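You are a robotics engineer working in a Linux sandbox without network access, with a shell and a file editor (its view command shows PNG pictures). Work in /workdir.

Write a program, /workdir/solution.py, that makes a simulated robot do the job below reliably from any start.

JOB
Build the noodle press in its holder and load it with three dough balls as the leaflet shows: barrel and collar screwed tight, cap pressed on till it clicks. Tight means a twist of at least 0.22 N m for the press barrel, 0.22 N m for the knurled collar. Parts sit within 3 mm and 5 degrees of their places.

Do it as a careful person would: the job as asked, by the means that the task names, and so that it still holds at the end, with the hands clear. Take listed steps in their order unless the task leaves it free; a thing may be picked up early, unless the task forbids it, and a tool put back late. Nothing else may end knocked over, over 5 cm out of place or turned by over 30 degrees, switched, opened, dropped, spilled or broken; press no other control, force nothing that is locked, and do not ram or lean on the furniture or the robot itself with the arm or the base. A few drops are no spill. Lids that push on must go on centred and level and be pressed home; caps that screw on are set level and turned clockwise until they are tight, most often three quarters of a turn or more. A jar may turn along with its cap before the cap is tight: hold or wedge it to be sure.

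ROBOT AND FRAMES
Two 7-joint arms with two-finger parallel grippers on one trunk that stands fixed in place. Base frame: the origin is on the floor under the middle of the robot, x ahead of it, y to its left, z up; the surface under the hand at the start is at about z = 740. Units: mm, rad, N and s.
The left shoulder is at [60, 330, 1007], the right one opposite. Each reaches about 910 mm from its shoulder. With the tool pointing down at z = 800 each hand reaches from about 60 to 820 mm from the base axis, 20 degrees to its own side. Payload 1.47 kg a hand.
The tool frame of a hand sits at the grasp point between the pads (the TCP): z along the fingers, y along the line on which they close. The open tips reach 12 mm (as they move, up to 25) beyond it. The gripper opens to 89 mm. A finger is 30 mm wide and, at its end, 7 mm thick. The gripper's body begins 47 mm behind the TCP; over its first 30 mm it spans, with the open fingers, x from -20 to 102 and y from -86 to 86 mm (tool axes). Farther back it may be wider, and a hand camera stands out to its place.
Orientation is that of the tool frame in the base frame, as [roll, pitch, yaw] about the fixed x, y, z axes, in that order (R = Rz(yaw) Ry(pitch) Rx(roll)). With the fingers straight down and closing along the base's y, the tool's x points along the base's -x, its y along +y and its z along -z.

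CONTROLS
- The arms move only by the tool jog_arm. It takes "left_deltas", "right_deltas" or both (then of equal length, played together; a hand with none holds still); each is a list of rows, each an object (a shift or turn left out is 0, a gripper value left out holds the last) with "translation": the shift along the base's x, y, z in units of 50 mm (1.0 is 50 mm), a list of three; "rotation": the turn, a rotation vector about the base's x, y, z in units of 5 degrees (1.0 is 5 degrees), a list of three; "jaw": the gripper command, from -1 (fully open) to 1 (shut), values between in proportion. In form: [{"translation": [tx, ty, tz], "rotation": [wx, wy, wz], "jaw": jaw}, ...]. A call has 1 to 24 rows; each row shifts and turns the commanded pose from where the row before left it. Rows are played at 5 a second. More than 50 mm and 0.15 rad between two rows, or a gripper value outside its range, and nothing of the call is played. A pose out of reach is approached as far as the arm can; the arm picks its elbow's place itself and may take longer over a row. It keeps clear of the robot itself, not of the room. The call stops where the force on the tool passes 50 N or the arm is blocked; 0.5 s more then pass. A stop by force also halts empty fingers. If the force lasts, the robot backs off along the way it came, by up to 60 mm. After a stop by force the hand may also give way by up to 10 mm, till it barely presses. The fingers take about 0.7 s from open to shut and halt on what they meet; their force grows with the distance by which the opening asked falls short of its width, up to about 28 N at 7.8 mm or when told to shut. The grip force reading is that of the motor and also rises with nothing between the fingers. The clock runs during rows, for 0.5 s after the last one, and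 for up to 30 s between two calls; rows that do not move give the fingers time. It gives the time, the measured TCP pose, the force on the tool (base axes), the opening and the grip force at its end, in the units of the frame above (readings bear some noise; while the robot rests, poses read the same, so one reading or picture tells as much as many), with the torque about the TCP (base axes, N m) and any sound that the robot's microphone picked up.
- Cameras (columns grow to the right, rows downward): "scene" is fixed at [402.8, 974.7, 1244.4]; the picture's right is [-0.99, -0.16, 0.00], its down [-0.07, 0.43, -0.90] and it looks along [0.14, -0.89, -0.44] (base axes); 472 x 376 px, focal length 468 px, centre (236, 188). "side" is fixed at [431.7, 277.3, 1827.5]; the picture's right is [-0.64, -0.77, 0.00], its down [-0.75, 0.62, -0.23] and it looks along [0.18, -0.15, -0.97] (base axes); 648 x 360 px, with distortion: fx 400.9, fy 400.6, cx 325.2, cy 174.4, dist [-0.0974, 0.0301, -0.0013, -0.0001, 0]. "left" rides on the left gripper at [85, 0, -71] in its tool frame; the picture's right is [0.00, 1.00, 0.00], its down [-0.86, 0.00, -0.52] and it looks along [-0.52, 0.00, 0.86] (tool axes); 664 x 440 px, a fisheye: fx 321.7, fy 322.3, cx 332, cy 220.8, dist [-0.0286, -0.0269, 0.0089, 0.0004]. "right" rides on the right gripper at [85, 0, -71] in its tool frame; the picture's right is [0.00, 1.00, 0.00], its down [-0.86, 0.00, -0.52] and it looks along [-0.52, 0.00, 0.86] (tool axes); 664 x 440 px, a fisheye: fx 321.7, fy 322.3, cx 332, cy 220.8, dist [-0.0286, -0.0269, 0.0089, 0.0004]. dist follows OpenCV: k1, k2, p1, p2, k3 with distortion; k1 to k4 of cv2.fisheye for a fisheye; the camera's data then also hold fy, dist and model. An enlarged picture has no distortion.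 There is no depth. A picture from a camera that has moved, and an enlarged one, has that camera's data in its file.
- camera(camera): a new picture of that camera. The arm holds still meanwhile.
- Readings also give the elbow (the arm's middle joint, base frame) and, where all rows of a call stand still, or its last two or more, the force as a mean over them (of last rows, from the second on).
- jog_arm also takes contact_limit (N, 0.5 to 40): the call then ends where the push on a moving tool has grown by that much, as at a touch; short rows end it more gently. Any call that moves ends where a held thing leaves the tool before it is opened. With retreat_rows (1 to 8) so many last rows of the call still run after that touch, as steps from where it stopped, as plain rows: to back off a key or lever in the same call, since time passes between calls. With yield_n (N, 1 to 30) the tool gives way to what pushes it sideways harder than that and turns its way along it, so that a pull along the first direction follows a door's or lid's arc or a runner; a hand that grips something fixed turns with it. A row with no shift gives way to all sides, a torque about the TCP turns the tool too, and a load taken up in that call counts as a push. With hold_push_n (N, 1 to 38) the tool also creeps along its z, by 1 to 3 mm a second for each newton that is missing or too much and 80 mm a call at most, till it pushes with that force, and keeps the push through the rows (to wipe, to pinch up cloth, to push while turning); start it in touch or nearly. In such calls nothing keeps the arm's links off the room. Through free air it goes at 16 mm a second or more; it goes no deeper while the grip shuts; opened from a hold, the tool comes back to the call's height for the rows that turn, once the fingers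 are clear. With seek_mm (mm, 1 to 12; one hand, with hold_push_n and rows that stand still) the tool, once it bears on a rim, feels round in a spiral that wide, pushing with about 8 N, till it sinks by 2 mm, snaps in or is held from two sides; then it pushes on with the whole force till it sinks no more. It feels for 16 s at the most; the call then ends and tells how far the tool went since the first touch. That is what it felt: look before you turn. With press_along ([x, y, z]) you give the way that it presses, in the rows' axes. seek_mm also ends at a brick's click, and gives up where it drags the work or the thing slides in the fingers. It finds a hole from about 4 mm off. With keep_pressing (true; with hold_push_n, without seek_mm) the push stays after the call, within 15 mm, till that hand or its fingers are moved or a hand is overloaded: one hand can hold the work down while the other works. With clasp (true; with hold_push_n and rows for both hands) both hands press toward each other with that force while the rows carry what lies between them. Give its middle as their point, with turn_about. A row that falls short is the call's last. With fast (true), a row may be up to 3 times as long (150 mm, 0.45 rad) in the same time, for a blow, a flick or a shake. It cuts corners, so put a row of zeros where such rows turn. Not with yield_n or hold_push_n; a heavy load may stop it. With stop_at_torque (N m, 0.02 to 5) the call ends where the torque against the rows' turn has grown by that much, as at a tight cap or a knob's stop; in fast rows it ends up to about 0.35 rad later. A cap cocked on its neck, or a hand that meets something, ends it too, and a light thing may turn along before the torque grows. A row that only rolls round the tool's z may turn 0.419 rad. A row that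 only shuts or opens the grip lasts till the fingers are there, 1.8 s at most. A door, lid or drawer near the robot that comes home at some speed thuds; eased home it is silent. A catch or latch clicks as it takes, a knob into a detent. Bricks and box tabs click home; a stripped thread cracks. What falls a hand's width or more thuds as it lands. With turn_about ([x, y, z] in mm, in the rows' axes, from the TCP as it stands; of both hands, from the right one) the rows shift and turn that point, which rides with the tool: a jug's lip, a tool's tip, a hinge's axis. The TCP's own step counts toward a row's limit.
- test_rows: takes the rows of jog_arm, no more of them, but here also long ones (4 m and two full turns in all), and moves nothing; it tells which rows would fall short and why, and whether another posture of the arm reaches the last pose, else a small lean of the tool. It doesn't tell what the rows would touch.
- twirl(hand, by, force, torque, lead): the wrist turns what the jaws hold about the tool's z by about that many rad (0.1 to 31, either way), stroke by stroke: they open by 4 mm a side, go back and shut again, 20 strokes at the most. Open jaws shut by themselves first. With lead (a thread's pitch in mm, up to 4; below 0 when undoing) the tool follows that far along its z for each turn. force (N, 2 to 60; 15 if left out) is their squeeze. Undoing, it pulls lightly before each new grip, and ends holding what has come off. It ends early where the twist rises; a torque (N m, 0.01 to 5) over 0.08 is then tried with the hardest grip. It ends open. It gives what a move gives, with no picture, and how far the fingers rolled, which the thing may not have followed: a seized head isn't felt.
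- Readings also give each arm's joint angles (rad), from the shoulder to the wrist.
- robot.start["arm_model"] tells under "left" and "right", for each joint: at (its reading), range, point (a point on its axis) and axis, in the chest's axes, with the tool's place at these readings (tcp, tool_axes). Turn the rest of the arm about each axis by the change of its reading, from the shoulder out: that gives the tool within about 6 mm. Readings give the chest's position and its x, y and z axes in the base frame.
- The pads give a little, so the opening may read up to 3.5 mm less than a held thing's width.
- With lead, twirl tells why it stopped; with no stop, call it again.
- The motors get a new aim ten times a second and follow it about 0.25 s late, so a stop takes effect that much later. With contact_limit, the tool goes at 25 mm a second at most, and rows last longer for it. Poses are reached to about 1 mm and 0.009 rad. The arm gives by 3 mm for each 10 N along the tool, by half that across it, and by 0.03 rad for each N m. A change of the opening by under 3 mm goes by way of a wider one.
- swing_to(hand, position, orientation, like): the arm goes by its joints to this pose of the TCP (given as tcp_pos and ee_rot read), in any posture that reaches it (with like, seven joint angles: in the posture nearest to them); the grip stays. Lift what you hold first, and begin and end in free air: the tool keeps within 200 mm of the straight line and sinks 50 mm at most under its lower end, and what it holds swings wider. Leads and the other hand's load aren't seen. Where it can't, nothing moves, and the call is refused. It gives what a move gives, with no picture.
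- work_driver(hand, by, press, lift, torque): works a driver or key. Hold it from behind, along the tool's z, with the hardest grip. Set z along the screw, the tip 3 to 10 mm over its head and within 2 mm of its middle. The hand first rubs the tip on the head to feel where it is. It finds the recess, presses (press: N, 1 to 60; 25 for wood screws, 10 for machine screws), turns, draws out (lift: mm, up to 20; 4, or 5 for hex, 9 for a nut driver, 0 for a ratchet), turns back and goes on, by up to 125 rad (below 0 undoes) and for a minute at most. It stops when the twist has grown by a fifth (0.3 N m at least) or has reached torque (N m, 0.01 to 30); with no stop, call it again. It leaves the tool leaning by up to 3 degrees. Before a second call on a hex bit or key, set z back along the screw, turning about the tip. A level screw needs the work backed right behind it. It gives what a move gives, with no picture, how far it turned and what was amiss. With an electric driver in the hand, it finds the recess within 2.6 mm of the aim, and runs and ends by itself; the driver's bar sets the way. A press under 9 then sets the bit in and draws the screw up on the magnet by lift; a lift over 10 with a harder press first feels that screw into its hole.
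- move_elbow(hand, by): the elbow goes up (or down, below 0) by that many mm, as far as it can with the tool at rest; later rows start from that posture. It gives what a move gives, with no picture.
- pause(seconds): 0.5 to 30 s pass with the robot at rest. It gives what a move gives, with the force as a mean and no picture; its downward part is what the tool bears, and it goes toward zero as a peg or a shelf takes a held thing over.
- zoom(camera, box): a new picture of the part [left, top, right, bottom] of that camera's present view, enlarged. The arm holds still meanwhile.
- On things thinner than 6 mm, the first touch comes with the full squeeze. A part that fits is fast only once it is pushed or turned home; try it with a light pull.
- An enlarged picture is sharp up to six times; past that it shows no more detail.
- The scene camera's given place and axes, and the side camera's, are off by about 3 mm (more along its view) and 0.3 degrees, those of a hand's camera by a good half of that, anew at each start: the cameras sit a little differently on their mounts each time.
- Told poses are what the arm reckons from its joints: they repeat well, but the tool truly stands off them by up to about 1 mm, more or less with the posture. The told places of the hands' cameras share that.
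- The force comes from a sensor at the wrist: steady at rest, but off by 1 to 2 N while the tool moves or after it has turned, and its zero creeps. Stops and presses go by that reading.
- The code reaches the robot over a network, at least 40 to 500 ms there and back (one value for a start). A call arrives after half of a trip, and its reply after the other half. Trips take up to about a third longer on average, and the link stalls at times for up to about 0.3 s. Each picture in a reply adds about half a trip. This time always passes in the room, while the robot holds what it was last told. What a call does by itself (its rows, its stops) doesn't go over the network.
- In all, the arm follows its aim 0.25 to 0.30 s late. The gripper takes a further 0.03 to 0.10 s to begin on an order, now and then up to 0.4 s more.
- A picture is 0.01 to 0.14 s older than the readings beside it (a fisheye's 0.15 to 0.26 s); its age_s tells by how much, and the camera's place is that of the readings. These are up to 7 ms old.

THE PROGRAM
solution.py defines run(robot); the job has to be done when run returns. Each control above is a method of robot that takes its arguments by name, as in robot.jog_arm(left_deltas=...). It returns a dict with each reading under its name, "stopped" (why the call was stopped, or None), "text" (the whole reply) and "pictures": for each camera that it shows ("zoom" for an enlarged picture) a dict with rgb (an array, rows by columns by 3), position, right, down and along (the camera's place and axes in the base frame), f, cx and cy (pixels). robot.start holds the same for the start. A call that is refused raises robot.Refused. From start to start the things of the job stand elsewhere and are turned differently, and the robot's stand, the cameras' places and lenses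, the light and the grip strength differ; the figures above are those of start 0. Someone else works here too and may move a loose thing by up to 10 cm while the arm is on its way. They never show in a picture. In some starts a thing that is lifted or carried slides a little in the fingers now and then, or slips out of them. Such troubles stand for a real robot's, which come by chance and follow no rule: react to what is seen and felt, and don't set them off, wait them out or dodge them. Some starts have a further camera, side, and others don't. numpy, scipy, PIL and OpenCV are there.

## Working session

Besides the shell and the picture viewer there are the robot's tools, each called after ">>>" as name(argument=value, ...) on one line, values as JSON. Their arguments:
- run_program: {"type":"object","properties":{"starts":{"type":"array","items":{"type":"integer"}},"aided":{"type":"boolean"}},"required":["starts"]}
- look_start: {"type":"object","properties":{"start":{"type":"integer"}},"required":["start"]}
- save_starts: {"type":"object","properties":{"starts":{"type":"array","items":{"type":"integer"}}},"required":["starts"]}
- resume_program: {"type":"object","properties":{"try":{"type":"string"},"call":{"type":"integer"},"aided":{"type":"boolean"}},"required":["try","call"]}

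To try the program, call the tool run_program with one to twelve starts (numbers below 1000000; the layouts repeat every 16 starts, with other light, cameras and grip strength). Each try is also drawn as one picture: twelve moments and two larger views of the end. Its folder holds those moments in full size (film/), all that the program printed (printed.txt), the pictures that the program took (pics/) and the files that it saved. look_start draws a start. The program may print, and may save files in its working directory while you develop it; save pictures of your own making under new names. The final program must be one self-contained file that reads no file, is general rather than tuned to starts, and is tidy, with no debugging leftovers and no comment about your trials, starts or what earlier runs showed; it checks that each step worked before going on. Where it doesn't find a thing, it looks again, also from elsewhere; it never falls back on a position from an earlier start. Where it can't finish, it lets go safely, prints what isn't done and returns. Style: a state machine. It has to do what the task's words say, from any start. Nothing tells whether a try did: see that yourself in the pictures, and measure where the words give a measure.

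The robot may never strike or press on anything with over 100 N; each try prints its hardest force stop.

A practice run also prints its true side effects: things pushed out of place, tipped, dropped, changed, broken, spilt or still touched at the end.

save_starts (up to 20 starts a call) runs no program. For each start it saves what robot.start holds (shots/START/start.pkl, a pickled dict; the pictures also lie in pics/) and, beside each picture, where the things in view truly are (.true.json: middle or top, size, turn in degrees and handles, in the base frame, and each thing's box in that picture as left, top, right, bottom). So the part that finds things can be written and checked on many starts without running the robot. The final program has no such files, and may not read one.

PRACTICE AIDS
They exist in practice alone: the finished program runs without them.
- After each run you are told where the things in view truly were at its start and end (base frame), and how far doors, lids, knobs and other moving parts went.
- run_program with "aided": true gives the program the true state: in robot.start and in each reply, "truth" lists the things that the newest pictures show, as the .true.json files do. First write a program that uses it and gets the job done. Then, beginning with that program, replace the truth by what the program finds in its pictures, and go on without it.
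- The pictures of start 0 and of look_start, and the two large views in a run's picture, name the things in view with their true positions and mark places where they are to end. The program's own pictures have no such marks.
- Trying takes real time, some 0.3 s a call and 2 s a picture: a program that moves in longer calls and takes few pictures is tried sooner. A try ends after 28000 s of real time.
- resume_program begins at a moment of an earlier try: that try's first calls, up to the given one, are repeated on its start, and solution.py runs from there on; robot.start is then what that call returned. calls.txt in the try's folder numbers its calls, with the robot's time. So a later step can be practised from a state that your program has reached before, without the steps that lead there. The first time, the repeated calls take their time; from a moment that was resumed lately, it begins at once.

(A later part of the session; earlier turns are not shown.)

```bash
cd /workdir; sed -n 1000,1480p solution.py
```

```text
    end = replace(part, width=56, tips=14) if by_flats else part
    pitches = spread(part.steepest, 15)
    found = [grasp_of(end, pitch) for pitch in pitches]
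    if part.shape in CROSS_PIECES:
        found += [grasp_of(end, *way) for way in itertools.product(pitches, (-92, 92), spread(18, 6))]
    elif part.tips < LOW_THINGS < part.shape.height:
        found.append(replace(grasp_of(replace(end, tips=LOW_THINGS + 0.3)), cost=55 / part.shape.height))
    if part.shape in (PEG, CAP):
        found += [grasp_of(end, pitch, beyond=-2) for pitch in (-30, 30)]
    if upside_down:
        flip = upended(part.shape) * Pose(R=turn(90 * Z))
        found = [replace(grasp, tool=flip * grasp.tool, fits_press=False, period=60 * by_flats)
                 for grasp in found if grasp.tool.tilt < 151]
    elif part.shape in TOPPLING:
        found += [replace(grasp, tool=backed(grasp.tool, -7), fits_press=False)
                  for grasp in (grasp_of(end, -90), grasp_of(end, 90))]
    found = [grasp for grasp in found
             if lowest(resting(part.shape, way_down(grasp.tool.inverse())) * grasp.tool, grasp.width) > TABLE - 2]
    return sorted(found, key=lambda grasp: grasp.cost)


def spins(period):
    return [Pose(R=turn(angle * Z)) for angle in range(0, 360, period or 15)]


def seat_of(part, bodies):
    """Where a part belongs, on its host as that stands now."""
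    host = bodies[part.host].pose
    return Pose(host.outward(part.seat * Z), turn(swing(Z, host.axis)) @ bodies['holder'].pose.R)


def off_axis(point, bodies):
    """How far a point is from the axis of the press."""
    return norm((point - bodies['holder'].pose.p)[:2])


def in_place(part, pose, bodies):
    """Whether a part that is seen in that pose is done with. No camera can tell that of one that must be fastened."""
    aside, tilt = (10, 10) if part.shape in (PEG, BAR, CAP) else (7, 4.5)
    above = pose.p[2] - seat_of(part, bodies).p[2]
    return off_axis(pose.p, bodies) < aside and -5 < above < 6 and pose.tilt < tilt and not (part.thread or part.clicks)


def fall(part, load):
    """How far above its seat a held part is when the fingers come down to the ledge."""
    return part.ledge - part.seat - lowest(load.pose.inverse(), part.width)


def well_held(part, load):
    """Whether a part can go onto the press the way it sits in the fingers."""
    in_line = norm(load.pose.inverse().p[:2]) < 3.5 and load.pose.tilt > 177.5
    return fall(part, load) <= part.drop and (in_line or not part.thread)


# ---------------------------------------------------------------------------------------- planning

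def segment_distance(points, a, b):
    share = np.clip((points - a) @ (b - a) / norm(b - a) ** 2, 0, 1)
    return norm(points - a - share[:, None] * (b - a))


def clear_of_table(tool, opening):
    return tool.shifted(max(0, TABLE + 0.7 - lowest(tool, opening)) * Z)


def backed(tool, by):
    return tool.shifted(-by * tool.axis)


def standoff(tool, opening, body):
    """The tool drawn back from a grasp till its camera sees all of the body."""
    return backed(tool, tip(opening) + 45 - tool.inward(body.hull)[:, 2].min())


class Space:
    """The room in which one arm may move while the tool of the other is at the pose `idle`."""

    def __init__(self, arm, bodies, idle):
        self.arm, self.cloud = arm, np.concatenate([idle.outward(HAND_ROOM), *(body.hull for body in bodies)])

    def clearance(self, tool, opening, load=None, fingers=True):
        """The gap between the arm with its load and the nearest thing; gaps over 30 count as 30."""
        local = tool.inward(self.cloud)
        boxes = hand_boxes(round(opening))[0 if fingers else 4:, :, None]
        near = local[(np.abs(local - (25, 0, -60)) < 120).all(1)]
        gaps = [norm(np.maximum(0, np.maximum(boxes[:, 0] - near, near - boxes[:, 1])))]
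        joints = self.arm.bones(tool)
        high = self.cloud[self.cloud[:, 2] > min(joint[2] for joint in joints) - 80]
        gaps += [segment_distance(high, a, b) - 50 for a, b in itertools.pairwise(joints)]
        if load:
            gaps.append(load.distance(local, 30))
        return min(gap.min(initial=30) for gap in gaps)

    def strain(self, *tools):
        """What it costs the arm to take these poses; infinite if it can't."""
        twist = self.arm.twist(self.arm.stance_of(tools[0]))
        steep = max(0, 150 - tools[0].tilt)
        if steep > 36 or not 20 + steep <= twist <= 315 - steep or not all(map(self.arm.reaches, tools)):
            return math.inf
        stretch = max(norm(self.arm.wrist(tool) - self.arm.shoulder) for tool in tools)
        outward = max(0, tools[0].axis[:2] @ unit((tools[0].p - self.arm.shoulder)[:2]) - 0.5)
        return max(0, stretch - ARM_LONGEST + 25) / 40 + abs(twist - 150) / 600 + 5 * outward

    def path_cost(self, stances, opening, load):
        cost = sum(norm(b[:3] - a[:3]) for a, b in itertools.pairwise(stances))
        for tool in map(pose_at, steps_along(stances, 15, 8)):
            gap = self.clearance(tool, opening, load) if self.arm.reaches(tool) else 0
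            if gap < 2:
                return math.inf
            cost += 0.3 * (30 - gap) ** 2
        return cost

    def cheapest(self, paths, opening, load):
        return min(((self.path_cost(path, opening, load), path) for path in paths), key=lambda way: way[0])

    def drawn_in(self, stance, by):
        return stance + np.pad(by * unit((self.arm.shoulder - stance[:3])[:2]), (0, 4))

    def ways_up(self, stance, height):
        """Paths that rise from a stance, perhaps first backing out and perhaps drawing the arm in."""
        out = stance - np.pad(70 * unit(pose_at(stance).axis[:2].round(1)), (0, 4))
        for first, pull in itertools.product((stance, out, self.drawn_in(stance, 70)), (0, 50, 130)):
            top = self.drawn_in(first, pull)
            top[2] = max(top[2], height)
            yield [stance, first, top]

    def route(self, start, goal, floor, opening, load=None):
        """Stances from start to goal: up till the hand and its load are above the floor, across, and down."""
        if norm(goal - start) < 70 and self.path_cost([start, goal], opening, load) < 1000:
            return [goal]
        hang = max(stance[2] - lowest(pose_at(stance), opening, load) for stance in (start, goal))
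        best_cost, best = math.inf, None
        for height in floor + hang + np.arange(0, 300, 45):
            if 2 * height - start[2] - goal[2] + norm((goal - start)[:2]) > best_cost:
                break
            up_cost, up = self.cheapest(self.ways_up(start, height), opening, load)
            down_cost, down = self.cheapest(self.ways_up(goal, height), opening, load)
            ways = ([up[-1], self.drawn_in((up[-1] + down[-1]) / 2, by), down[-1]] for by in (0, 120, 240, -120))
            cost, across = self.cheapest(ways, opening, load)
            if up_cost + cost + down_cost < best_cost:
                best_cost, best = up_cost + cost + down_cost, up + across + down[::-1]
        if best is None:
            raise Trouble(f'the {self.arm.name} arm has no free way')
        return [b for a, b in itertools.pairwise(best) if norm(b - a) > 0.01]


def closeness(gap):
    return math.inf if gap < 3 else max(0, 20 - gap) ** 2 / 80


@dataclass
class Pick:
    cost: float
    tool: Pose = None
    opening: float = OPEN


@dataclass
class Place:
    cost: float
    tool: Pose = None
    hover: Pose = None          # where the hand waits before it goes there


@dataclass
class Plan:
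    cost: float
    arm: Arm = None
    grasp: Grasp = None
    pick: Pick = None
    aside: bool = False         # whether the part goes to a free spot on the table, not onto the press


def least(options, default):
    return min(options, key=lambda option: option.cost, default=default)


@dataclass
class Planner:
    """Chooses hands, grasps and free spots among the bodies, given by name."""
    arms: list
    bodies: dict
    bare: np.ndarray            # a map over GROUND of where the table is known to be bare
    built: int
    misses: list                # tool poses at which a pick has failed

    def space(self, arm, without=None):
        idle = self.arms[arm is self.arms[0]]
        return Space(arm, [body for name, body in self.bodies.items() if name != without], pose_at(idle.parking))

    def clutter(self, points):
        """For each point, from 0 to 1, whether something other than bare table is under it."""
        return 1 - sample(self.bare, (points - GROUND[0, 0])[:, 1::-1] / CELL, cv2.BORDER_CONSTANT)

    def risk(self, tool, width, opening):
        """What it costs that a hand going in for a grasp may meet things whose shapes aren't known."""
        corners = hand_corners(round(opening))[6:].reshape(-1, 3)
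        body = np.concatenate([backed(tool, by).outward(corners) for by in (0, 40, 80)])
        clutter = self.clutter(body)
        cost = clutter.mean() + 12 * (clutter * (body[:, 2] < TABLE + 55)).mean() ** 0.5
        if lowest(tool, width) < TABLE + LOW_THINGS:
            across = np.linspace(width / 2 + 3, opening / 2 + 10, 6)
            tips = tool.outward(lattice(spread(18, 3), [*across, *-across], [tip(opening)]))
            cost += 8 * self.clutter(tips).mean() ** 0.5
        for miss in self.misses:
            if norm(miss.p - tool.p) < 25:
                cost += (miss.R[:, 1] @ tool.R[:, 1]) ** 4 * (1.5 + 3 * (angle_between(miss.axis, tool.axis) < 10))
        return cost

    def picks(self, space, part, pose, grasp):
        body = Body(part.shape, pose)
        on_press = off_axis(body.middle, self.bodies) < 12
        for spin in spins(grasp.period):
            aim = pose * spin * grasp.tool
            tool = clear_of_table(aim, grasp.width)
            above, shallow = standoff(tool, grasp.width, body), norm(tool.p - aim.p)
            strain = space.strain(tool, above, tool.shifted(LIFT * Z))
            if strain == math.inf or shallow > 2.3:
                continue
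            for slack, cost in ((16, 0), (8, 1)):
                opening = grasp.width + slack
                cost += closeness(min(space.clearance(tool, opening, fingers=not on_press),
                                      space.clearance(backed(tool, 30), opening), space.clearance(above, opening)))
                yield Pick(strain + shallow / 4 + cost + self.risk(tool, grasp.width, opening), tool, opening)

    def places_on_press(self, space, part, load, width):
        """Ways to bring a load, given in the tool frame, to its seat."""
        seat = seat_of(part, self.bodies)
        for spin in spins(part.shape.period):
            tool = seat * spin * load.pose.inverse()
            entry = tool.shifted((part.mouth - part.seat + ABOVE_MOUTH) * seat.axis)
            if space.strain(entry) == math.inf:
                continue
            deepest = tool.shifted(max(0, fall(part, load)) * Z)
            gap = min(space.clearance(entry, width, fingers=False), space.clearance(deepest, width + 14, fingers=False))
            for aside in lattice([-45], [width / 2 + 35, -width / 2 - 35]) if part.shape in CROSS_PIECES else [-55 * X]:
                hover = entry.shifted(tool.R @ aside * (1, 1, 0) + 8 * Z)
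                yield Place(space.strain(entry, hover) + closeness(min(gap, space.clearance(hover, width, load))),
                            tool, hover)

    def places_on_table(self, space, load, width, pose):
        for yaw in range(0, 360, 180 if load.shape in CROSS_PIECES else 15):
            tool = pose.turned(yaw * Z, pose.outward(load.shape.middle)) * load.pose.inverse()
            tool = clear_of_table(tool, width)
            hover = tool.shifted(LIFT * Z)
            strain = space.strain(tool, hover, standoff(tool, width, Body(load.shape, tool * load.pose)))
            if strain < math.inf:
                gap = min(space.clearance(tool, width + 14, load), space.clearance(hover, width, load))
                yield Place(strain + closeness(gap) + self.risk(tool, width, width + 14), tool, hover)

    def ways_to_take(self, part, pose, onto_press):
        """For each arm, its best way to pick a part up, counting the way onto the press if so asked."""
        for arm in self.arms:
            space, best = self.space(arm, part.name), Plan(math.inf)
            for grasp in grasps(part, pose.tilt > 135):
                if grasp.cost >= best.cost or onto_press and not grasp.fits_press:
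                    continue
                pick = least(self.picks(space, part, pose, grasp), Pick(math.inf))
                cost = grasp.cost + pick.cost
                if onto_press and cost < best.cost:
                    load = Body(part.shape, pick.tool.inverse() * pose)
                    cost += least(self.places_on_press(space, part, load, grasp.width), Place(math.inf)).cost
                best = least([best, Plan(cost, arm, grasp, pick, not onto_press)], best)
            yield best

    def delivery(self, part, pose):
        return least(self.ways_to_take(part, pose, True), None)

    def free_spots(self, part, orientation, here):
        """Poses on bare table, the nearest first, clear of everything and of the hand that fetches the due part."""
        cloud = [body.hull for name, body in self.bodies.items() if name != part.name]
        if part is not PARTS[self.built] and (pick := self.unhindered().pick):
            cloud.append(pick.tool.outward(HAND_ROOM))
        cloud = np.concatenate(cloud) * (1, 1, 0)
        outline = resting(part.shape, orientation).outward(part.shape.hull) * (1, 1, 0)
        outline = np.concatenate([outline / 2, outline, outline + 18 * np.sign(outline)])
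        for spot in sorted(lattice(np.arange(330, 660, 40), spread(480, 40)), key=lambda spot: norm(spot - here)):
            pose = resting(part.shape, orientation, spot)
            gap = Body(part.shape, pose).distance(cloud + (TABLE + 5) * Z, 60).min()
            if gap > 50 and self.clutter(spot + outline).mean() < 0.01:
                yield pose

    def spot_aside(self, arm, part, load, width, here):
        """Where an arm can put a part down so that it is easy to take onto the press from there."""
        space, options = self.space(arm, part.name), []
        orientation = self.bodies['holder'].pose.R if part.shape in CROSS_PIECES else way_down(load.pose)
        for pose in self.free_spots(part, orientation, here):
            places = [place for place in self.places_on_table(space, load, width, pose) if place.cost < 3]
            for place in places[::3] if pose.tilt > 45 else sorted(places, key=lambda place: place.cost)[:1]:
                onward = self.at_turn_of(part).ways_to_take(part, place.tool * load.pose, pose.tilt < 45)
                place.cost = place.cost / 2 + least(onward, None).cost
                options.append(place)
            if least(options, Place(math.inf)).cost < 0.5 + 0.1 * len(options):
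                break
        return least(options, Place(math.inf))

    def relay(self, part):
        """A plan to move a part to a better spot."""
        pose = self.bodies[part.name].pose
        for plan in sorted(self.ways_to_take(part, pose, False), key=lambda plan: plan.cost):
            if plan.cost < math.inf:
                load = Body(part.shape, plan.pick.tool.inverse() * pose)
                plan.cost += 2.5 + self.spot_aside(plan.arm, part, load, plan.grasp.width, pose.p).cost
                if plan.cost < math.inf:
                    return plan
        return Plan(math.inf)

    def at_turn_of(self, part):
        """The planner for the time when all earlier parts are on the press."""
        bodies = dict(self.bodies)
        for earlier in PARTS[self.built:PARTS.index(part)]:
            bodies[earlier.name] = Body(earlier.shape, seat_of(earlier, bodies))
        return replace(self, bodies=bodies, built=PARTS.index(part))

    def plan(self, part):
        """Straight onto the press if it is the part's turn and that is easy; else by way of a free spot."""
        direct = self.delivery(part, self.bodies[part.name].pose) if part is PARTS[self.built] else Plan(math.inf)
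        return direct if direct.cost < 3 else least([direct, self.relay(part)], None)

    def easiest(self, part):
        return least(self.ways_to_take(part, self.bodies[part.name].pose, False), None)

    def among(self, names):
        return replace(self, bodies={name: self.bodies[name] for name in names})

    def unhindered(self):
        """How the due part would be picked up if no later part lay near it."""
        due, *later = PARTS[self.built:]
        if due.name not in self.bodies:
            return Plan(math.inf)
        return self.among(self.bodies.keys() - {other.name for other in later}).easiest(due)

    def next_part(self):
        """The due part, unless a later one is in its way or would be shut in by it."""
        due, *later = PARTS[self.built:]
        later = [other for other in later if other.name in self.bodies]
        wish = self.unhindered()
        if wish.pick and self.easiest(due).cost > max(6, wish.cost + 2):
            tools = [backed(wish.pick.tool, by) for by in (0, 40, 80)]
            spaces = {other: self.among([other.name]).space(wish.arm) for other in later}
            gaps = {other: min(spaces[other].clearance(tool, wish.pick.opening) for tool in tools) for other in later}
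            for other in sorted(later, key=gaps.get):
                if gaps[other] < 15 and self.easiest(other).cost < 6:
                    return other
        if due.shape is YOKE:
            for other in later:
                if self.at_turn_of(other).easiest(other).cost > self.easiest(other).cost + 2:
                    return other
        return due


# ----------------------------------------------------------------------------------- state machine

# Places of the left hand to look from, as x, y, z and the twist of its wrist. The right hand has them mirrored.
LOOKOUTS = [(560, 180, 1040, 20), (420, 270, 1060, 20), (480, 0, 1060, 20), (650, 370, 1020, 20), (330, 100, 1040, 20),
            (300, 400, 1040, 170)]
TROUBLES_PER_PART, STEPS_PER_PART = 9, 90


class Job:
    """Each state is a method that does one step, checks it, and returns the next state."""

    def __init__(self, robot):
        self.robot = robot
        self.arms = [Arm(robot, 'left'), Arm(robot, 'right')]
        self.arm = self.arms[0]             # the arm at work; the other one is parked
        self.bodies = {}                    # all that has been found, by name
        self.ground = np.zeros((2, *GROUND.shape[:2]), np.float32)      # how often it was seen bare, and seen at all
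        self.built = 0                      # how many of PARTS are in their places
        self.part, self.plan, self.place = PARTS[0], None, None
        self.load = None                    # the part in the fingers, in the tool frame
        self.snags = 0                      # how often the present step had to be done again
        self.misses = []
        self.doubted = []                   # loose parts that may have been pushed since they were seen
        self.surveyed = False
        self.jolted = False                 # whether a cross piece on the press may have been turned

    def run(self):
        state, steps, troubles = self.start, Counter(), Counter()
        while state:
            steps[self.part] += 1
            if steps[self.part] > STEPS_PER_PART or troubles[self.part] > TROUBLES_PER_PART:
                state = self.give_up
            try:
                state = state()
            except (Trouble, ValueError, self.robot.Refused) as trouble:
                print(f'{self.part.name}: {trouble}')
                troubles[self.part] += 1
                state = self.recover

    def report(self):
        left = [f'fitting the {part.name}' for part in PARTS[self.built:]]
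        left += [f'squaring the {part.name}' for part in self.cross_pieces
                 if abs(wrap(self.bodies[part.name].pose.yaw - self.bodies['holder'].pose.yaw, 180)) > 5]
        left += [f'parking the {arm.name} arm' for arm in self.arms if norm(arm.pose.p - arm.parking[:3]) > 20]
        print(f'Not done: {", ".join(left)}.' if left else 'The press is built and loaded.')

    # ------------------------------------------------------------------------------------ moving

    @property
    def planner(self):
        bare = cv2.medianBlur(np.float32(self.ground[0] > 0.65 * self.ground[1]), 3)
        return Planner(self.arms, self.bodies, bare, self.built, self.misses)

    @property
    def idle_arm(self):
        return self.arms[self.arm is self.arms[0]]

    def go(self, stance):
        """Takes the working arm to a stance. A load is kept low, but above any part that hasn't been found."""
        space = Space(self.arm, self.bodies.values(), self.idle_arm.pose)
        tops = [part.shape.height for part in PARTS[self.built:]
                if not self.load or part.name not in (*self.bodies, self.part.name)]
        floor = TABLE + 25 + max(10 if self.load and self.load.shape.radius < 99 else 50, *tops, 0)
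        self.arm.travel(space.route(self.arm.stance, stance, floor, self.arm.opening, self.load))

    def park(self):
        self.go(self.arm.parking)

    def go_to_lookout(self, x, y, z, twist):
        self.go(self.arm.upright(np.array([x, y * self.arm.side, z]), twist))

    def unwind(self):
        """Swings the shoulder back, high in free air, if it has drifted toward the ends of its joints."""
        if self.arm.wound_up:
            self.go_to_lookout(580, 250, 1100, 150)
            with suppress(self.robot.Refused):
                self.arm.swing_round()

    @contextmanager
    def attempt(self, tool):
        """Notes a tool pose as one to avoid if what is tried with it fails."""
        self.misses.append(tool)
        yield
        self.misses.pop()

    def use(self, arm):
        if arm is not self.arm:
            self.park()
            self.arm = arm

    @property
    def held(self):
        return Body(self.load.shape, self.arm.pose * self.load.pose)

    @property
    def placed(self):
        return PARTS[:self.built]

    @property
    def cross_pieces(self):
        return [part for part in self.placed if part.shape in CROSS_PIECES]

    @property
    def over_press(self):
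        return off_axis(self.arm.pose.p, self.bodies) < 45

    def check_grip(self):
        if not -6 < self.arm.opening - self.plan.grasp.width < 6:
            raise Trouble(f'it is not properly between the fingers, which are {self.arm.opening:.0f} mm apart')

    def lift(self, height):
        """Raises the load. If more than one part comes up with it, all is set back and let go."""
        arm, low = self.arm, self.arm.pose
        arm.withdraw(low.shifted(height * Z))
        if arm.read('contact_force')[2] < -HEAVIEST:
            arm.creep(low, 12, 2)
            self.let_go()
            raise Trouble('something else came up with it')

    def hover_over(self, plan, body):
        """Brings a hand to where it sees the body that it is to take."""
        if plan.cost == math.inf:
            raise Trouble('no hand can get at it')
        self.plan = plan
        self.use(plan.arm)
        self.unwind()
        self.arm.open_to(plan.pick.opening)
        with self.attempt(plan.pick.tool):
            self.go(self.arm.stance_of(standoff(plan.pick.tool, plan.grasp.width, body)))
```

```bash
cd /workdir; sed -n 1480,1960p solution.py
```

```text
    def face_seat(self):
        """Brings the hand to where it sees the part's seat."""
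        arm, seated = self.arm, Body(self.part.shape, seat_of(self.part, self.bodies))
        top = max([seated] + [self.bodies[part.name] for part in self.placed], key=lambda body: body.hull[:, 2].max())
        arm.open_to(OPEN)
        self.go(arm.stance_of(arm.eased(standoff(pose_at(arm.upright(seated.middle, 130)), OPEN, top))))

    def take_hold(self):
        """Goes down and shuts the fingers. The seal is so flat that they have to feel for the table and brush it."""
        arm, part, tool = self.arm, self.part, self.plan.pick.tool
        with self.attempt(tool):
            free, aim = arm.creep(backed(tool, 6), 4), tool
            if free and part.shape is SEAL and lowest(tool, part.width) < TABLE + 1:
                felt = arm.feel_below()
                free, aim = felt < TABLE + 4, tool.shifted((felt - 0.5 - lowest(tool, part.width)) * Z)
            if not (free and arm.creep(aim, 4, 2) and arm.settle(aim)):
                raise Trouble('the fingers met something on the way down')
            arm.open_to(max(0, self.plan.grasp.width - part.squeeze))
            self.check_grip()
        self.vacate(self.bodies[part.name])
        self.load, self.snags = Body(part.shape, tool.inverse() * self.bodies.pop(part.name).pose), 0

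    def let_go(self):
        """Opens the fingers and draws the hand back till it sees the part."""
        arm, width = self.arm, self.plan.grasp.width
        body = self.bodies.setdefault(self.part.name, self.held)
        self.load = None
        arm.open_to(width + 14 if body.pose.tilt < 45 else OPEN)
        arm.withdraw(backed(standoff(arm.pose, width, body), -40))
        self.go(arm.stance_near(arm.eased(standoff(arm.pose, width, body))))

    def lay_down(self):
        """Lowers the load onto whatever is under it."""
        self.arm.creep(self.arm.pose.shifted((TABLE - lowest(self.arm.pose, self.arm.opening, self.load)) * Z), 3, 2)
        self.let_go()

    # ----------------------------------------------------------------------------------- looking

    def others(self, name):
        """What may hide the thing of that name."""
        held = [self.held] if self.load else []
        return held + [body for other, body in self.bodies.items() if other not in (name, 'leaflet')]

    def look(self):
        view = self.arm.look()
        if 'leaflet' in self.bodies:
            front = self.bodies['leaflet'].hull
            view.cover(front[view.pose.inward(front)[:, 2] > 0])
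        return view

    def map_table(self, view):
        """Notes where a view shows bare table and where not, leaving out what known things hide. Near counts most."""
        for body in self.others(None):
            view.cover(body.hull[view.pose.inward(body.hull)[:, 2] > 0])
        seen = view.shows(GROUND)
        self.ground *= np.where(seen, 0.8, 1)
        self.ground += [seen & (view.from_above('table', TABLE) > 0.3), seen] / norm(GROUND - view.pose.p) ** 2

    def vacate(self, body):
        """Notes that the table is bare where a body lay flat on it."""
        foot = body.hull[body.hull[:, 2] < TABLE + 8]
        if len(foot) and min(body.pose.tilt % 90, -body.pose.tilt % 90) < 1:
            cells = cv2.convexHull(((foot - GROUND[0, 0])[:, 1::-1] / CELL).round().astype(np.int32))
            for layer in self.ground:
                cv2.fillConvexPoly(layer, cells, 300 ** -2)

    def lookouts(self, last=None):
        """Wide views: from where the hand is, from above where a body was last, then from one lookout after another."""
        yield self.look()
        if last:
            out = (last.middle - self.arm.shoulder) * (1, 1, 0)
            self.go(self.arm.upright(self.arm.shoulder + np.clip(norm(out) - 75, 240, 590) * unit(out) + 35 * Z, 20))
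            yield self.look()
        for lookouts in (LOOKOUTS[:2], LOOKOUTS[2:]):
            for arm in (self.arm, self.idle_arm):
                self.use(arm)
                for lookout in lookouts:
                    self.go_to_lookout(*lookout)
                    yield self.look()

    def gauge(self, view, body, others):
        """Corrects the height of the hand and its view by a near, level body; tells whether there was need to.

        The error in what an arm reckons changes by several mm when its shoulder swings into another posture.
        """
        if norm(body.hull - view.pose.p).min() > 200:
            return False
        guesses = [body.pose.shifted((sag - self.arm.sag) * view.rise(body.middle)) for sag in (0, -5, 5)]
        best = max((fit_level(view, body.shape, guess, 5, others, 5) for guess in guesses), key=lambda fit: fit.edges)
        error = best.pose.p[2] - body.pose.p[2]
        if best.edges < 0.7 or -1.5 < error < 3 or abs(self.arm.sag + error) > 9:
            return False
        self.arm.sag += error
        view.pose = view.pose.shifted(-error * Z)
        return True

    def examine(self, name, shape, guess):
        """Looks closely at a thing that should lie near a guess; notes where it is, or forgets it."""
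        view, others = self.arm.zoom(guess.outward(shape.hull), 20), self.others(name)
        sighting = fit_loose(view, shape, guess, 8, others)
        on_table = resting(shape, levelled(sighting.pose.R), sighting.pose.outward(shape.middle))
        if norm(turn_of(on_table.R.T @ sighting.pose.R)) < 1.8 and self.gauge(view, Body(shape, on_table), others):
            sighting = fit_loose(view, shape, on_table, 8, others)
        self.bodies.pop(name, None)
        if convincing(view, shape, sighting):
            self.bodies[name] = Body(shape, sighting.pose)
            self.map_table(view)
        return name in self.bodies

    def find(self, view, name, shape):
        """Looks for a thing in a wide view; tells whether it was found."""
        others = self.others(name)
        ways = [upright_ways(shape)] + fallen_ways(shape) * self.surveyed
        perches = [self.bodies[part.name] for part in self.cross_pieces if shape.radius < 45]
        found = [candidate for way, perch in itertools.product(ways, [None, *perches])
                 for candidate in candidates(view, shape, way, others, perch)]
        for score, pose in sorted(found, key=lambda candidate: -candidate[0])[:5]:
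            body, loose = Body(shape, pose), [other for other in others if other.shape is not HOLDER]
            taken = clashes(shape, pose, loose) or any(norm(other.middle - body.middle) < 16 for other in others)
            near = any(norm(body.middle - arm.shoulder) < 880 for arm in self.arms)
            if score > 0.6 and near and not taken and self.examine(name, shape, pose):
                return True
        return False

    def find_parts(self, view):
        """Checks the doubted parts and looks for the unknown ones, the big ones first; tells whether all are known."""
        for part in list(self.doubted):
            body = self.bodies[part.name]
            if norm(body.middle - view.pose.p) < 450 and view.unhidden(body.hull, self.others(part.name)).mean() > 0.8:
                self.doubted.remove(part)
                self.examine(part.name, part.shape, body.pose)
        missing = [part for part in PARTS[self.built:] if part.name not in self.bodies]
        for part in sorted(missing, key=lambda part: -part.shape.radius):
            self.find(view, part.name, part.shape)
        return not self.doubted and all(part.name in self.bodies for part in missing)

    def sight_host(self):
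        """Measures, with the camera of the working hand, where the host of the part stands."""
        name = self.part.host
        host, others = self.bodies[name], self.others(name)
        top = host.hull[host.shape.hull[:, 2] > host.shape.height - 36]
        view = self.arm.zoom(top[norm((top - host.middle)[:, :2]) < 45], 10)
        if host.shape is PEG:
            sighting = fit_peg(view, seat_of(PART_NAMED[name], self.bodies), others)
        else:
            self.gauge(view, host, others)
            sighting = fit_level(view, host.shape, host.pose, 5, others)
        if sighting.edges < 0.45:
            raise Trouble(f'the {name} is not seen where it should be')
        self.bodies[name] = Body(host.shape, sighting.pose)

    def sight_load(self):
        """Measures how the part sits in the fingers; tells whether it still sits much as it did."""
        tool, shape, others = self.arm.pose, self.load.shape, list(self.bodies.values())
        pose = tool * self.load.pose
        near = self.load.hull[norm(self.load.hull[:, :2]) < 90]
        view = self.arm.zoom(tool.outward(near[near[:, 2] > -10]), 12)
        firm = refine(view, shape, pose, (3, 3, 2, 1, 1, 3 if shape.period else 0.01), others, pose.R)
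        poses = [pose.turned(pitch * tool.R[:, 1], tool.outward(15 * Z)) for pitch in sorted(spread(24, 3), key=abs)]
        poses += yawed(shape, pose, 8)[1::2]
        slid = fit_freely(view, shape, poses, lattice(spread(10, 1), [0], spread(14, 2)) @ tool.R.T, others)
        sighting = slid if slid.edges > firm.edges + 0.05 else firm
        sunk = (pose.p - sighting.pose.p) @ pose.axis
        before = self.load.hull
        if sighting.edges > 0.5:
            self.load = Body(shape, tool.inverse() * sighting.pose.shifted(sunk * pose.axis * (abs(sunk) < 3)))
        return norm(self.load.hull - before).max() < 7

    def sight_seated(self, skew=12):
        """Measures where the part sits on the press, turned by up to that angle; None if it isn't seen there."""
        part, seat = self.part, seat_of(self.part, self.bodies)
        poses = leanings(seat) if part.shape is PEG else yawed(part.shape, seat, 30 if part.shape is DIE else skew)
        view = self.arm.zoom(seat.outward(part.shape.hull), 12)
        sighting = fit_freely(view, part.shape, poses, lattice(spread(5, 1), spread(5, 1)), self.others(part.name))
        return sighting.pose if sighting.edges > 0.55 else None

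    def sight_ball(self):
        """The same for a ball, by looking straight down into the barrel."""
        arm, barrel = self.arm, self.bodies['barrel']
        stance = arm.upright(barrel.pose.outward((BARREL.height + 135) * Z), 170)
        stance[:3] -= pose_at(stance).R @ arm.lens.pose.p
        self.go(stance)
        view = arm.zoom(barrel.pose.outward([BARREL.height * Z]), 30)
        barrel = Body(BARREL, fit_level(view, BARREL, barrel.pose, 4, []).pose)
        heights = [part.seat for part in PARTS[:self.built + 1] if part.shape is BALL]
        below, this = [0.7, *(ball_outline(view, barrel, height) for height in heights)][-2:]
        return seat_of(self.part, self.bodies) if this > max(0.4, below - 0.15) else None

    # ------------------------------------------------------------------------------------ states

    def start(self):
        for self.arm in sorted(self.arms, key=lambda arm: -arm.side * arm.pose.p[1]):
            self.go_to_lookout(*LOOKOUTS[1])
            self.arm.wood = self.arm.look().table_colour()
        views = [arm.look() for arm in self.arms]
        self.use(self.idle_arm)
        if not any(self.find(view, 'holder', HOLDER) for view in self.lookouts()):
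            raise Trouble('the holder is not to be seen')
        holder = self.bodies['holder']
        holder.pose = Pose((*holder.pose.p[:2], TABLE), levelled(holder.pose.R))
        leaflet = fit_leaflet(views, holder.pose)
        if leaflet:
            self.bodies['leaflet'] = Body(LEAFLET, leaflet.shifted(-6 * X))
        return self.calibrate

    def calibrate(self):
        """Finds out how each camera sits on its mount, by looking at the holder with the wrist turned four ways."""
        for arm in (self.arm, self.idle_arm):
            self.use(arm)
            self.unwind()
            holder = self.bodies['holder']
            outward = unit(np.cross(holder.middle - arm.shoulder, Z))
            for lean in range(0, 50, 5):
                tools = [pose_at(arm.upright(holder.middle + 175 * Z, twist)).turned(lean * outward, holder.middle)
                         for twist in (295, 205, 115, 25)]
                if all(map(arm.reaches, tools)):
                    break
            equations, seen = [], []
            for tool in tools:
                self.go(arm.stance_of(tool))
                sighting = fit_level(arm.zoom(holder.hull, 8), HOLDER, holder.pose, 9, self.others('holder'), rise=9)
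                if sighting.edges > 0.4:
                    equations.append(np.hstack([-tool.R, np.eye(3, 2)]))
                    seen.append(sighting.pose.p - TABLE * Z)
            if len(seen) < 3:
                raise Trouble('the holder is not seen well enough')
            solution = np.linalg.lstsq(np.vstack(equations), np.concatenate(seen), rcond=None)[0]
            arm.lens_error += solution[:3]
            holder.pose.p[:2] = solution[3:]
        return self.survey

    def survey(self):
        """Finds the parts, and where the table is bare."""
        views = []
        for view in self.lookouts():
            views.append(view)
            if self.find_parts(view) and len(views) > 4:
                break
        for view in views:
            self.map_table(view)
        self.surveyed = True
        return self.choose

    def choose(self):
        self.snags = 0
        if self.jolted and self.cross_pieces:
            return self.square
        if self.built == len(PARTS):
            return self.finish
        self.part = self.planner.next_part()
        return self.approach if self.part.name in self.bodies else self.search

    def search(self):
        """Looks for the part where it was last, then all over the table, and then in its place on the press.

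        A part that has no last place has fallen, and may have pushed others.
        """
        part, last = self.part, self.bodies.pop(self.part.name, None)
        due = part is PARTS[self.built]
        if last and self.examine(part.name, part.shape, last.pose):
            return self.accept if due and in_place(part, self.bodies[part.name].pose, self.bodies) else self.choose
        self.doubted = [other for other in PARTS[self.built:] if other.name in self.bodies and not last]
        for view in self.lookouts(last):
            if self.find_parts(view):
                break
        return self.inspect if due and part.name not in self.bodies else self.choose

    def approach(self):
        """Goes to just above the part and makes sure that it still lies there."""
        part, body = self.part, self.bodies[self.part.name]
        self.hover_over(self.planner.plan(part), body)
        if not self.examine(part.name, part.shape, body.pose):
            return self.search
        pick = self.plan.pick
        planned, pick.tool = pick.tool, self.bodies[part.name].pose * body.pose.inverse() * pick.tool
        change = planned.inverse() * pick.tool
        self.snags += 1
        return self.pick if max(norm(change.p), norm(turn_of(change.R))) < 4 + 2 * self.snags else self.approach

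    def pick(self):
        """Takes the part up, unless it already sits on its thread."""
        self.take_hold()
        if self.part.thread and off_axis(self.held.middle, self.bodies) < 4 and well_held(self.part, self.load):
            return self.engage
        self.lift(LIFT)
        self.check_grip()
        return self.set_aside if self.plan.aside else self.carry

    def set_aside(self):
        """Stands the part on a free spot of the table."""
        arm, self.plan.aside = self.arm, True
        place = self.planner.spot_aside(arm, self.part, self.load, self.plan.grasp.width, self.held.middle)
        if place.cost == math.inf:
            raise Trouble('there is no free spot for it')
        with self.attempt(place.tool):
            self.go(arm.stance_of(place.hover))
        self.check_grip()
        if self.part.shape in TOPPLING and not self.sight_load():
            return self.set_aside
        if arm.creep(place.tool.shifted(10 * Z), 4):
            arm.creep(place.tool.shifted(-10 * Z), 3, 1.5)
        self.let_go()
        if not self.examine(self.part.name, self.part.shape, self.bodies[self.part.name].pose):
            raise Trouble('it is not where it was put down')
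        return self.choose

    def carry(self):
        """Brings the part next to the press, and measures both from there."""
        planner, load = self.planner, self.load
        places = planner.places_on_press(planner.space(self.arm), self.part, load, self.plan.grasp.width)
        self.place = least(places, Place(math.inf))
        if self.place.cost == math.inf or not well_held(self.part, load):
            return self.set_aside
        self.go(self.arm.stance_of(self.place.hover))
        self.check_grip()
        if not self.sight_load() or not well_held(self.part, self.load):
            return self.carry
        self.sight_host()
        return self.insert

    def insert(self):
        """Lowers the part along its host's axis till it bears, feeling for the opening if it catches."""
        arm, part = self.arm, self.part
        seat = seat_of(part, self.bodies)
        spin = (seat.inverse() * self.held.pose).yaw
        spin -= wrap(spin, part.shape.period) if part.shape.period else 0
        seated = seat * Pose(R=turn((spin + DRAG * (part.shape is YOKE)) * Z)) * self.load.pose.inverse()
        end = max(fall(part, self.load), part.thread)

        def at(height):
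            return seated.shifted(height * seat.axis)

        def short():
            return (arm.pose.p - seated.p) @ seat.axis - end

        mouth, falls = max(part.mouth - part.seat, end), end > part.thread + 1
        if not (arm.creep(at(mouth + ABOVE_MOUTH)) and arm.settle(at(mouth + 4))):
            raise Trouble('it touched something above the press')
        arm.heard = ''
        for leeway in (1.5, 3, 3.5):
            arm.creep(at(end if falls else end - 4), 4, 1.5)
            self.check_grip()
            if short() < (leeway if falls else np.clip((mouth - end) / 2, 3, 6)):
                return self.engage if part.thread else self.press if part.clicks else self.release
            if not self.sight_load():
                raise Trouble('it has slid in the fingers')
            arm.jog([{}] * 3, hold_push_n=6, seek_mm=3, press_along=list(-seat.axis))
            offset = arm.pose.p - seated.p
            seated = seated.shifted(offset - offset @ seat.axis * seat.axis)
        raise Trouble(f'it stuck {short():.0f} mm above its place')

    def engage(self):
        """Presses the part onto its thread. The collar looks alike both ways up, but bears there only one way."""
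        self.arm.jog([{}] * 4, hold_push_n=8)
        above = self.held.pose.p[2] - seat_of(self.part, self.bodies).p[2]
        if self.part.shape is COLLAR and above < self.part.thread / 2:
            self.load = Body(COLLAR, self.load.pose * upended(COLLAR))
            raise Trouble('it slides over its thread and has to be turned over')
        return self.screw

    def screw(self):
        """Turns the part down its whole thread till it is tight. Failing that, it is turned off again."""
        arm, whole = self.arm, self.part.thread / PITCH
        turns = arm.twirl(whole + 2, force=25, torque=TIGHT, lead=PITCH)
        if 'torque asked for' in arm.hindrance and turns > whole - 0.5:
            return self.accept
        arm.twirl(-turns - 1, force=40, lead=-PITCH)
        arm.open_to(0)
        raise Trouble('it did not get tight at the end of its thread')

    def press(self):
        along = list(-seat_of(self.part, self.bodies).axis)
        for force in (12, 15, 20):
            self.arm.jog([{}] * 8, hold_push_n=force, press_along=along)
            if 'snap' in self.arm.heard or 'click' in self.arm.heard:
                return self.accept
        raise Trouble('it did not click')

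    def release(self):
        self.let_go()
        return self.choose if self.part in self.placed else self.check

    def inspect(self):
        self.face_seat()
        return self.check

    def check(self):
        """Makes sure by eye that the part sits in its place."""
        pose = self.sight_ball() if self.part.shape is BALL else self.sight_seated()
        if not pose:
            raise Trouble('it is not seen in its place')
        self.bodies[self.part.name] = Body(self.part.shape, pose)
        if not in_place(self.part, pose, self.bodies):
            raise Trouble('it does not sit on the press as it should')
        return self.accept

    def accept(self):
        """Counts the part as done: it was seen in its place, felt to get tight or heard to click."""
        part = self.part
        self.bodies[part.name] = Body(part.shape, seat_of(part, self.bodies))
        self.built += 1
        self.arm.wary, self.jolted = False, part.shape in (YOKE, COLLAR, CAP)
        return self.release if self.load else self.choose

    def square(self):
        """Turns the topmost cross piece back if it has been dragged or knocked askew, too gently to undo a thread."""
        part = self.part = self.cross_pieces[-1]
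        seat, self.jolted = seat_of(part, self.bodies), False
        if not self.over_press:
            self.face_seat()
        pose = self.sight_seated() or self.sight_seated(90)
        if not pose:
            raise Trouble('it is not seen in its place')
        skew = wrap(pose.yaw - seat.yaw, 180)
        body = self.bodies[part.name] = Body(part.shape, seat * Pose(R=turn(skew * Z)))
        if abs(skew) < (4 if self.snags else 2.5):
            return self.choose
        self.snags += 1
        if self.snags > 3:
            raise Trouble(f'it stays {abs(skew):.0f} degrees askew')
        self.hover_over(self.planner.easiest(part), body)
        arm, above = self.arm, self.arm.pose
        if arm.creep(self.plan.pick.tool, 3, 2):
            arm.open_to(self.plan.grasp.width - 4)
            arm.jog([{'rotation': list(-skew * seat.axis / 5 / 24)}] * 24, turn_about=list(seat.p - arm.pose.p),
                    stop_at_torque=0.3 if skew > 0 else 0.18)
            arm.open_to(self.plan.pick.opening)
        arm.withdraw(backed(arm.pose, norm(above.p - self.plan.pick.tool.p)))
        return self.square

    def recover(self):
        """Gets the hand free, so that the step can be tried anew."""
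        arm, part = self.arm, self.part
        if not self.surveyed:
            return self.start
        over_press = self.over_press
        if self.load and arm.opening > self.plan.grasp.width - 5:
            self.snags += 1
            clear = self.bodies[part.host].pose.p[2] + part.mouth if over_press else TABLE
            if self.snags > 3 and not over_press:
                self.lay_down()
                return self.search
            self.lift(max(15 * arm.wary, clear + 20 - self.held.hull[:, 2].min()))
            return self.set_aside if self.plan.aside or self.snags > 1 else self.carry
        if self.load and arm.opening > max(9, self.plan.grasp.width - part.squeeze + 4):
            self.lay_down()
            return self.search
        lost, self.load = self.load, None
        self.jolted |= lost is not None
        if self.plan and lowest(arm.pose, arm.opening) < TABLE + (260 if over_press else 110):
            if arm.opening < 12:
                arm.open_to(arm.opening + 8)
                arm.withdraw(backed(arm.pose, 12))
            arm.open_to(max(arm.opening + 4, self.plan.pick.opening))
            arm.withdraw(backed(arm.pose, 60))
        if lost and over_press and part.drop and not self.plan.aside:
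            return self.inspect
        return self.choose if part in self.placed else self.search

    def finish(self):
        self.park()
        self.report()

    def give_up(self):
        """Puts down what the hand holds, gets it clear and tells what is left."""
        for step in (self.recover, self.set_aside, self.lay_down, self.park):
            with suppress(Trouble, ValueError, self.robot.Refused):
                if self.load or step in (self.recover, self.park):
                    step()
        self.report()


def run(robot):
    Job(robot).run()
```

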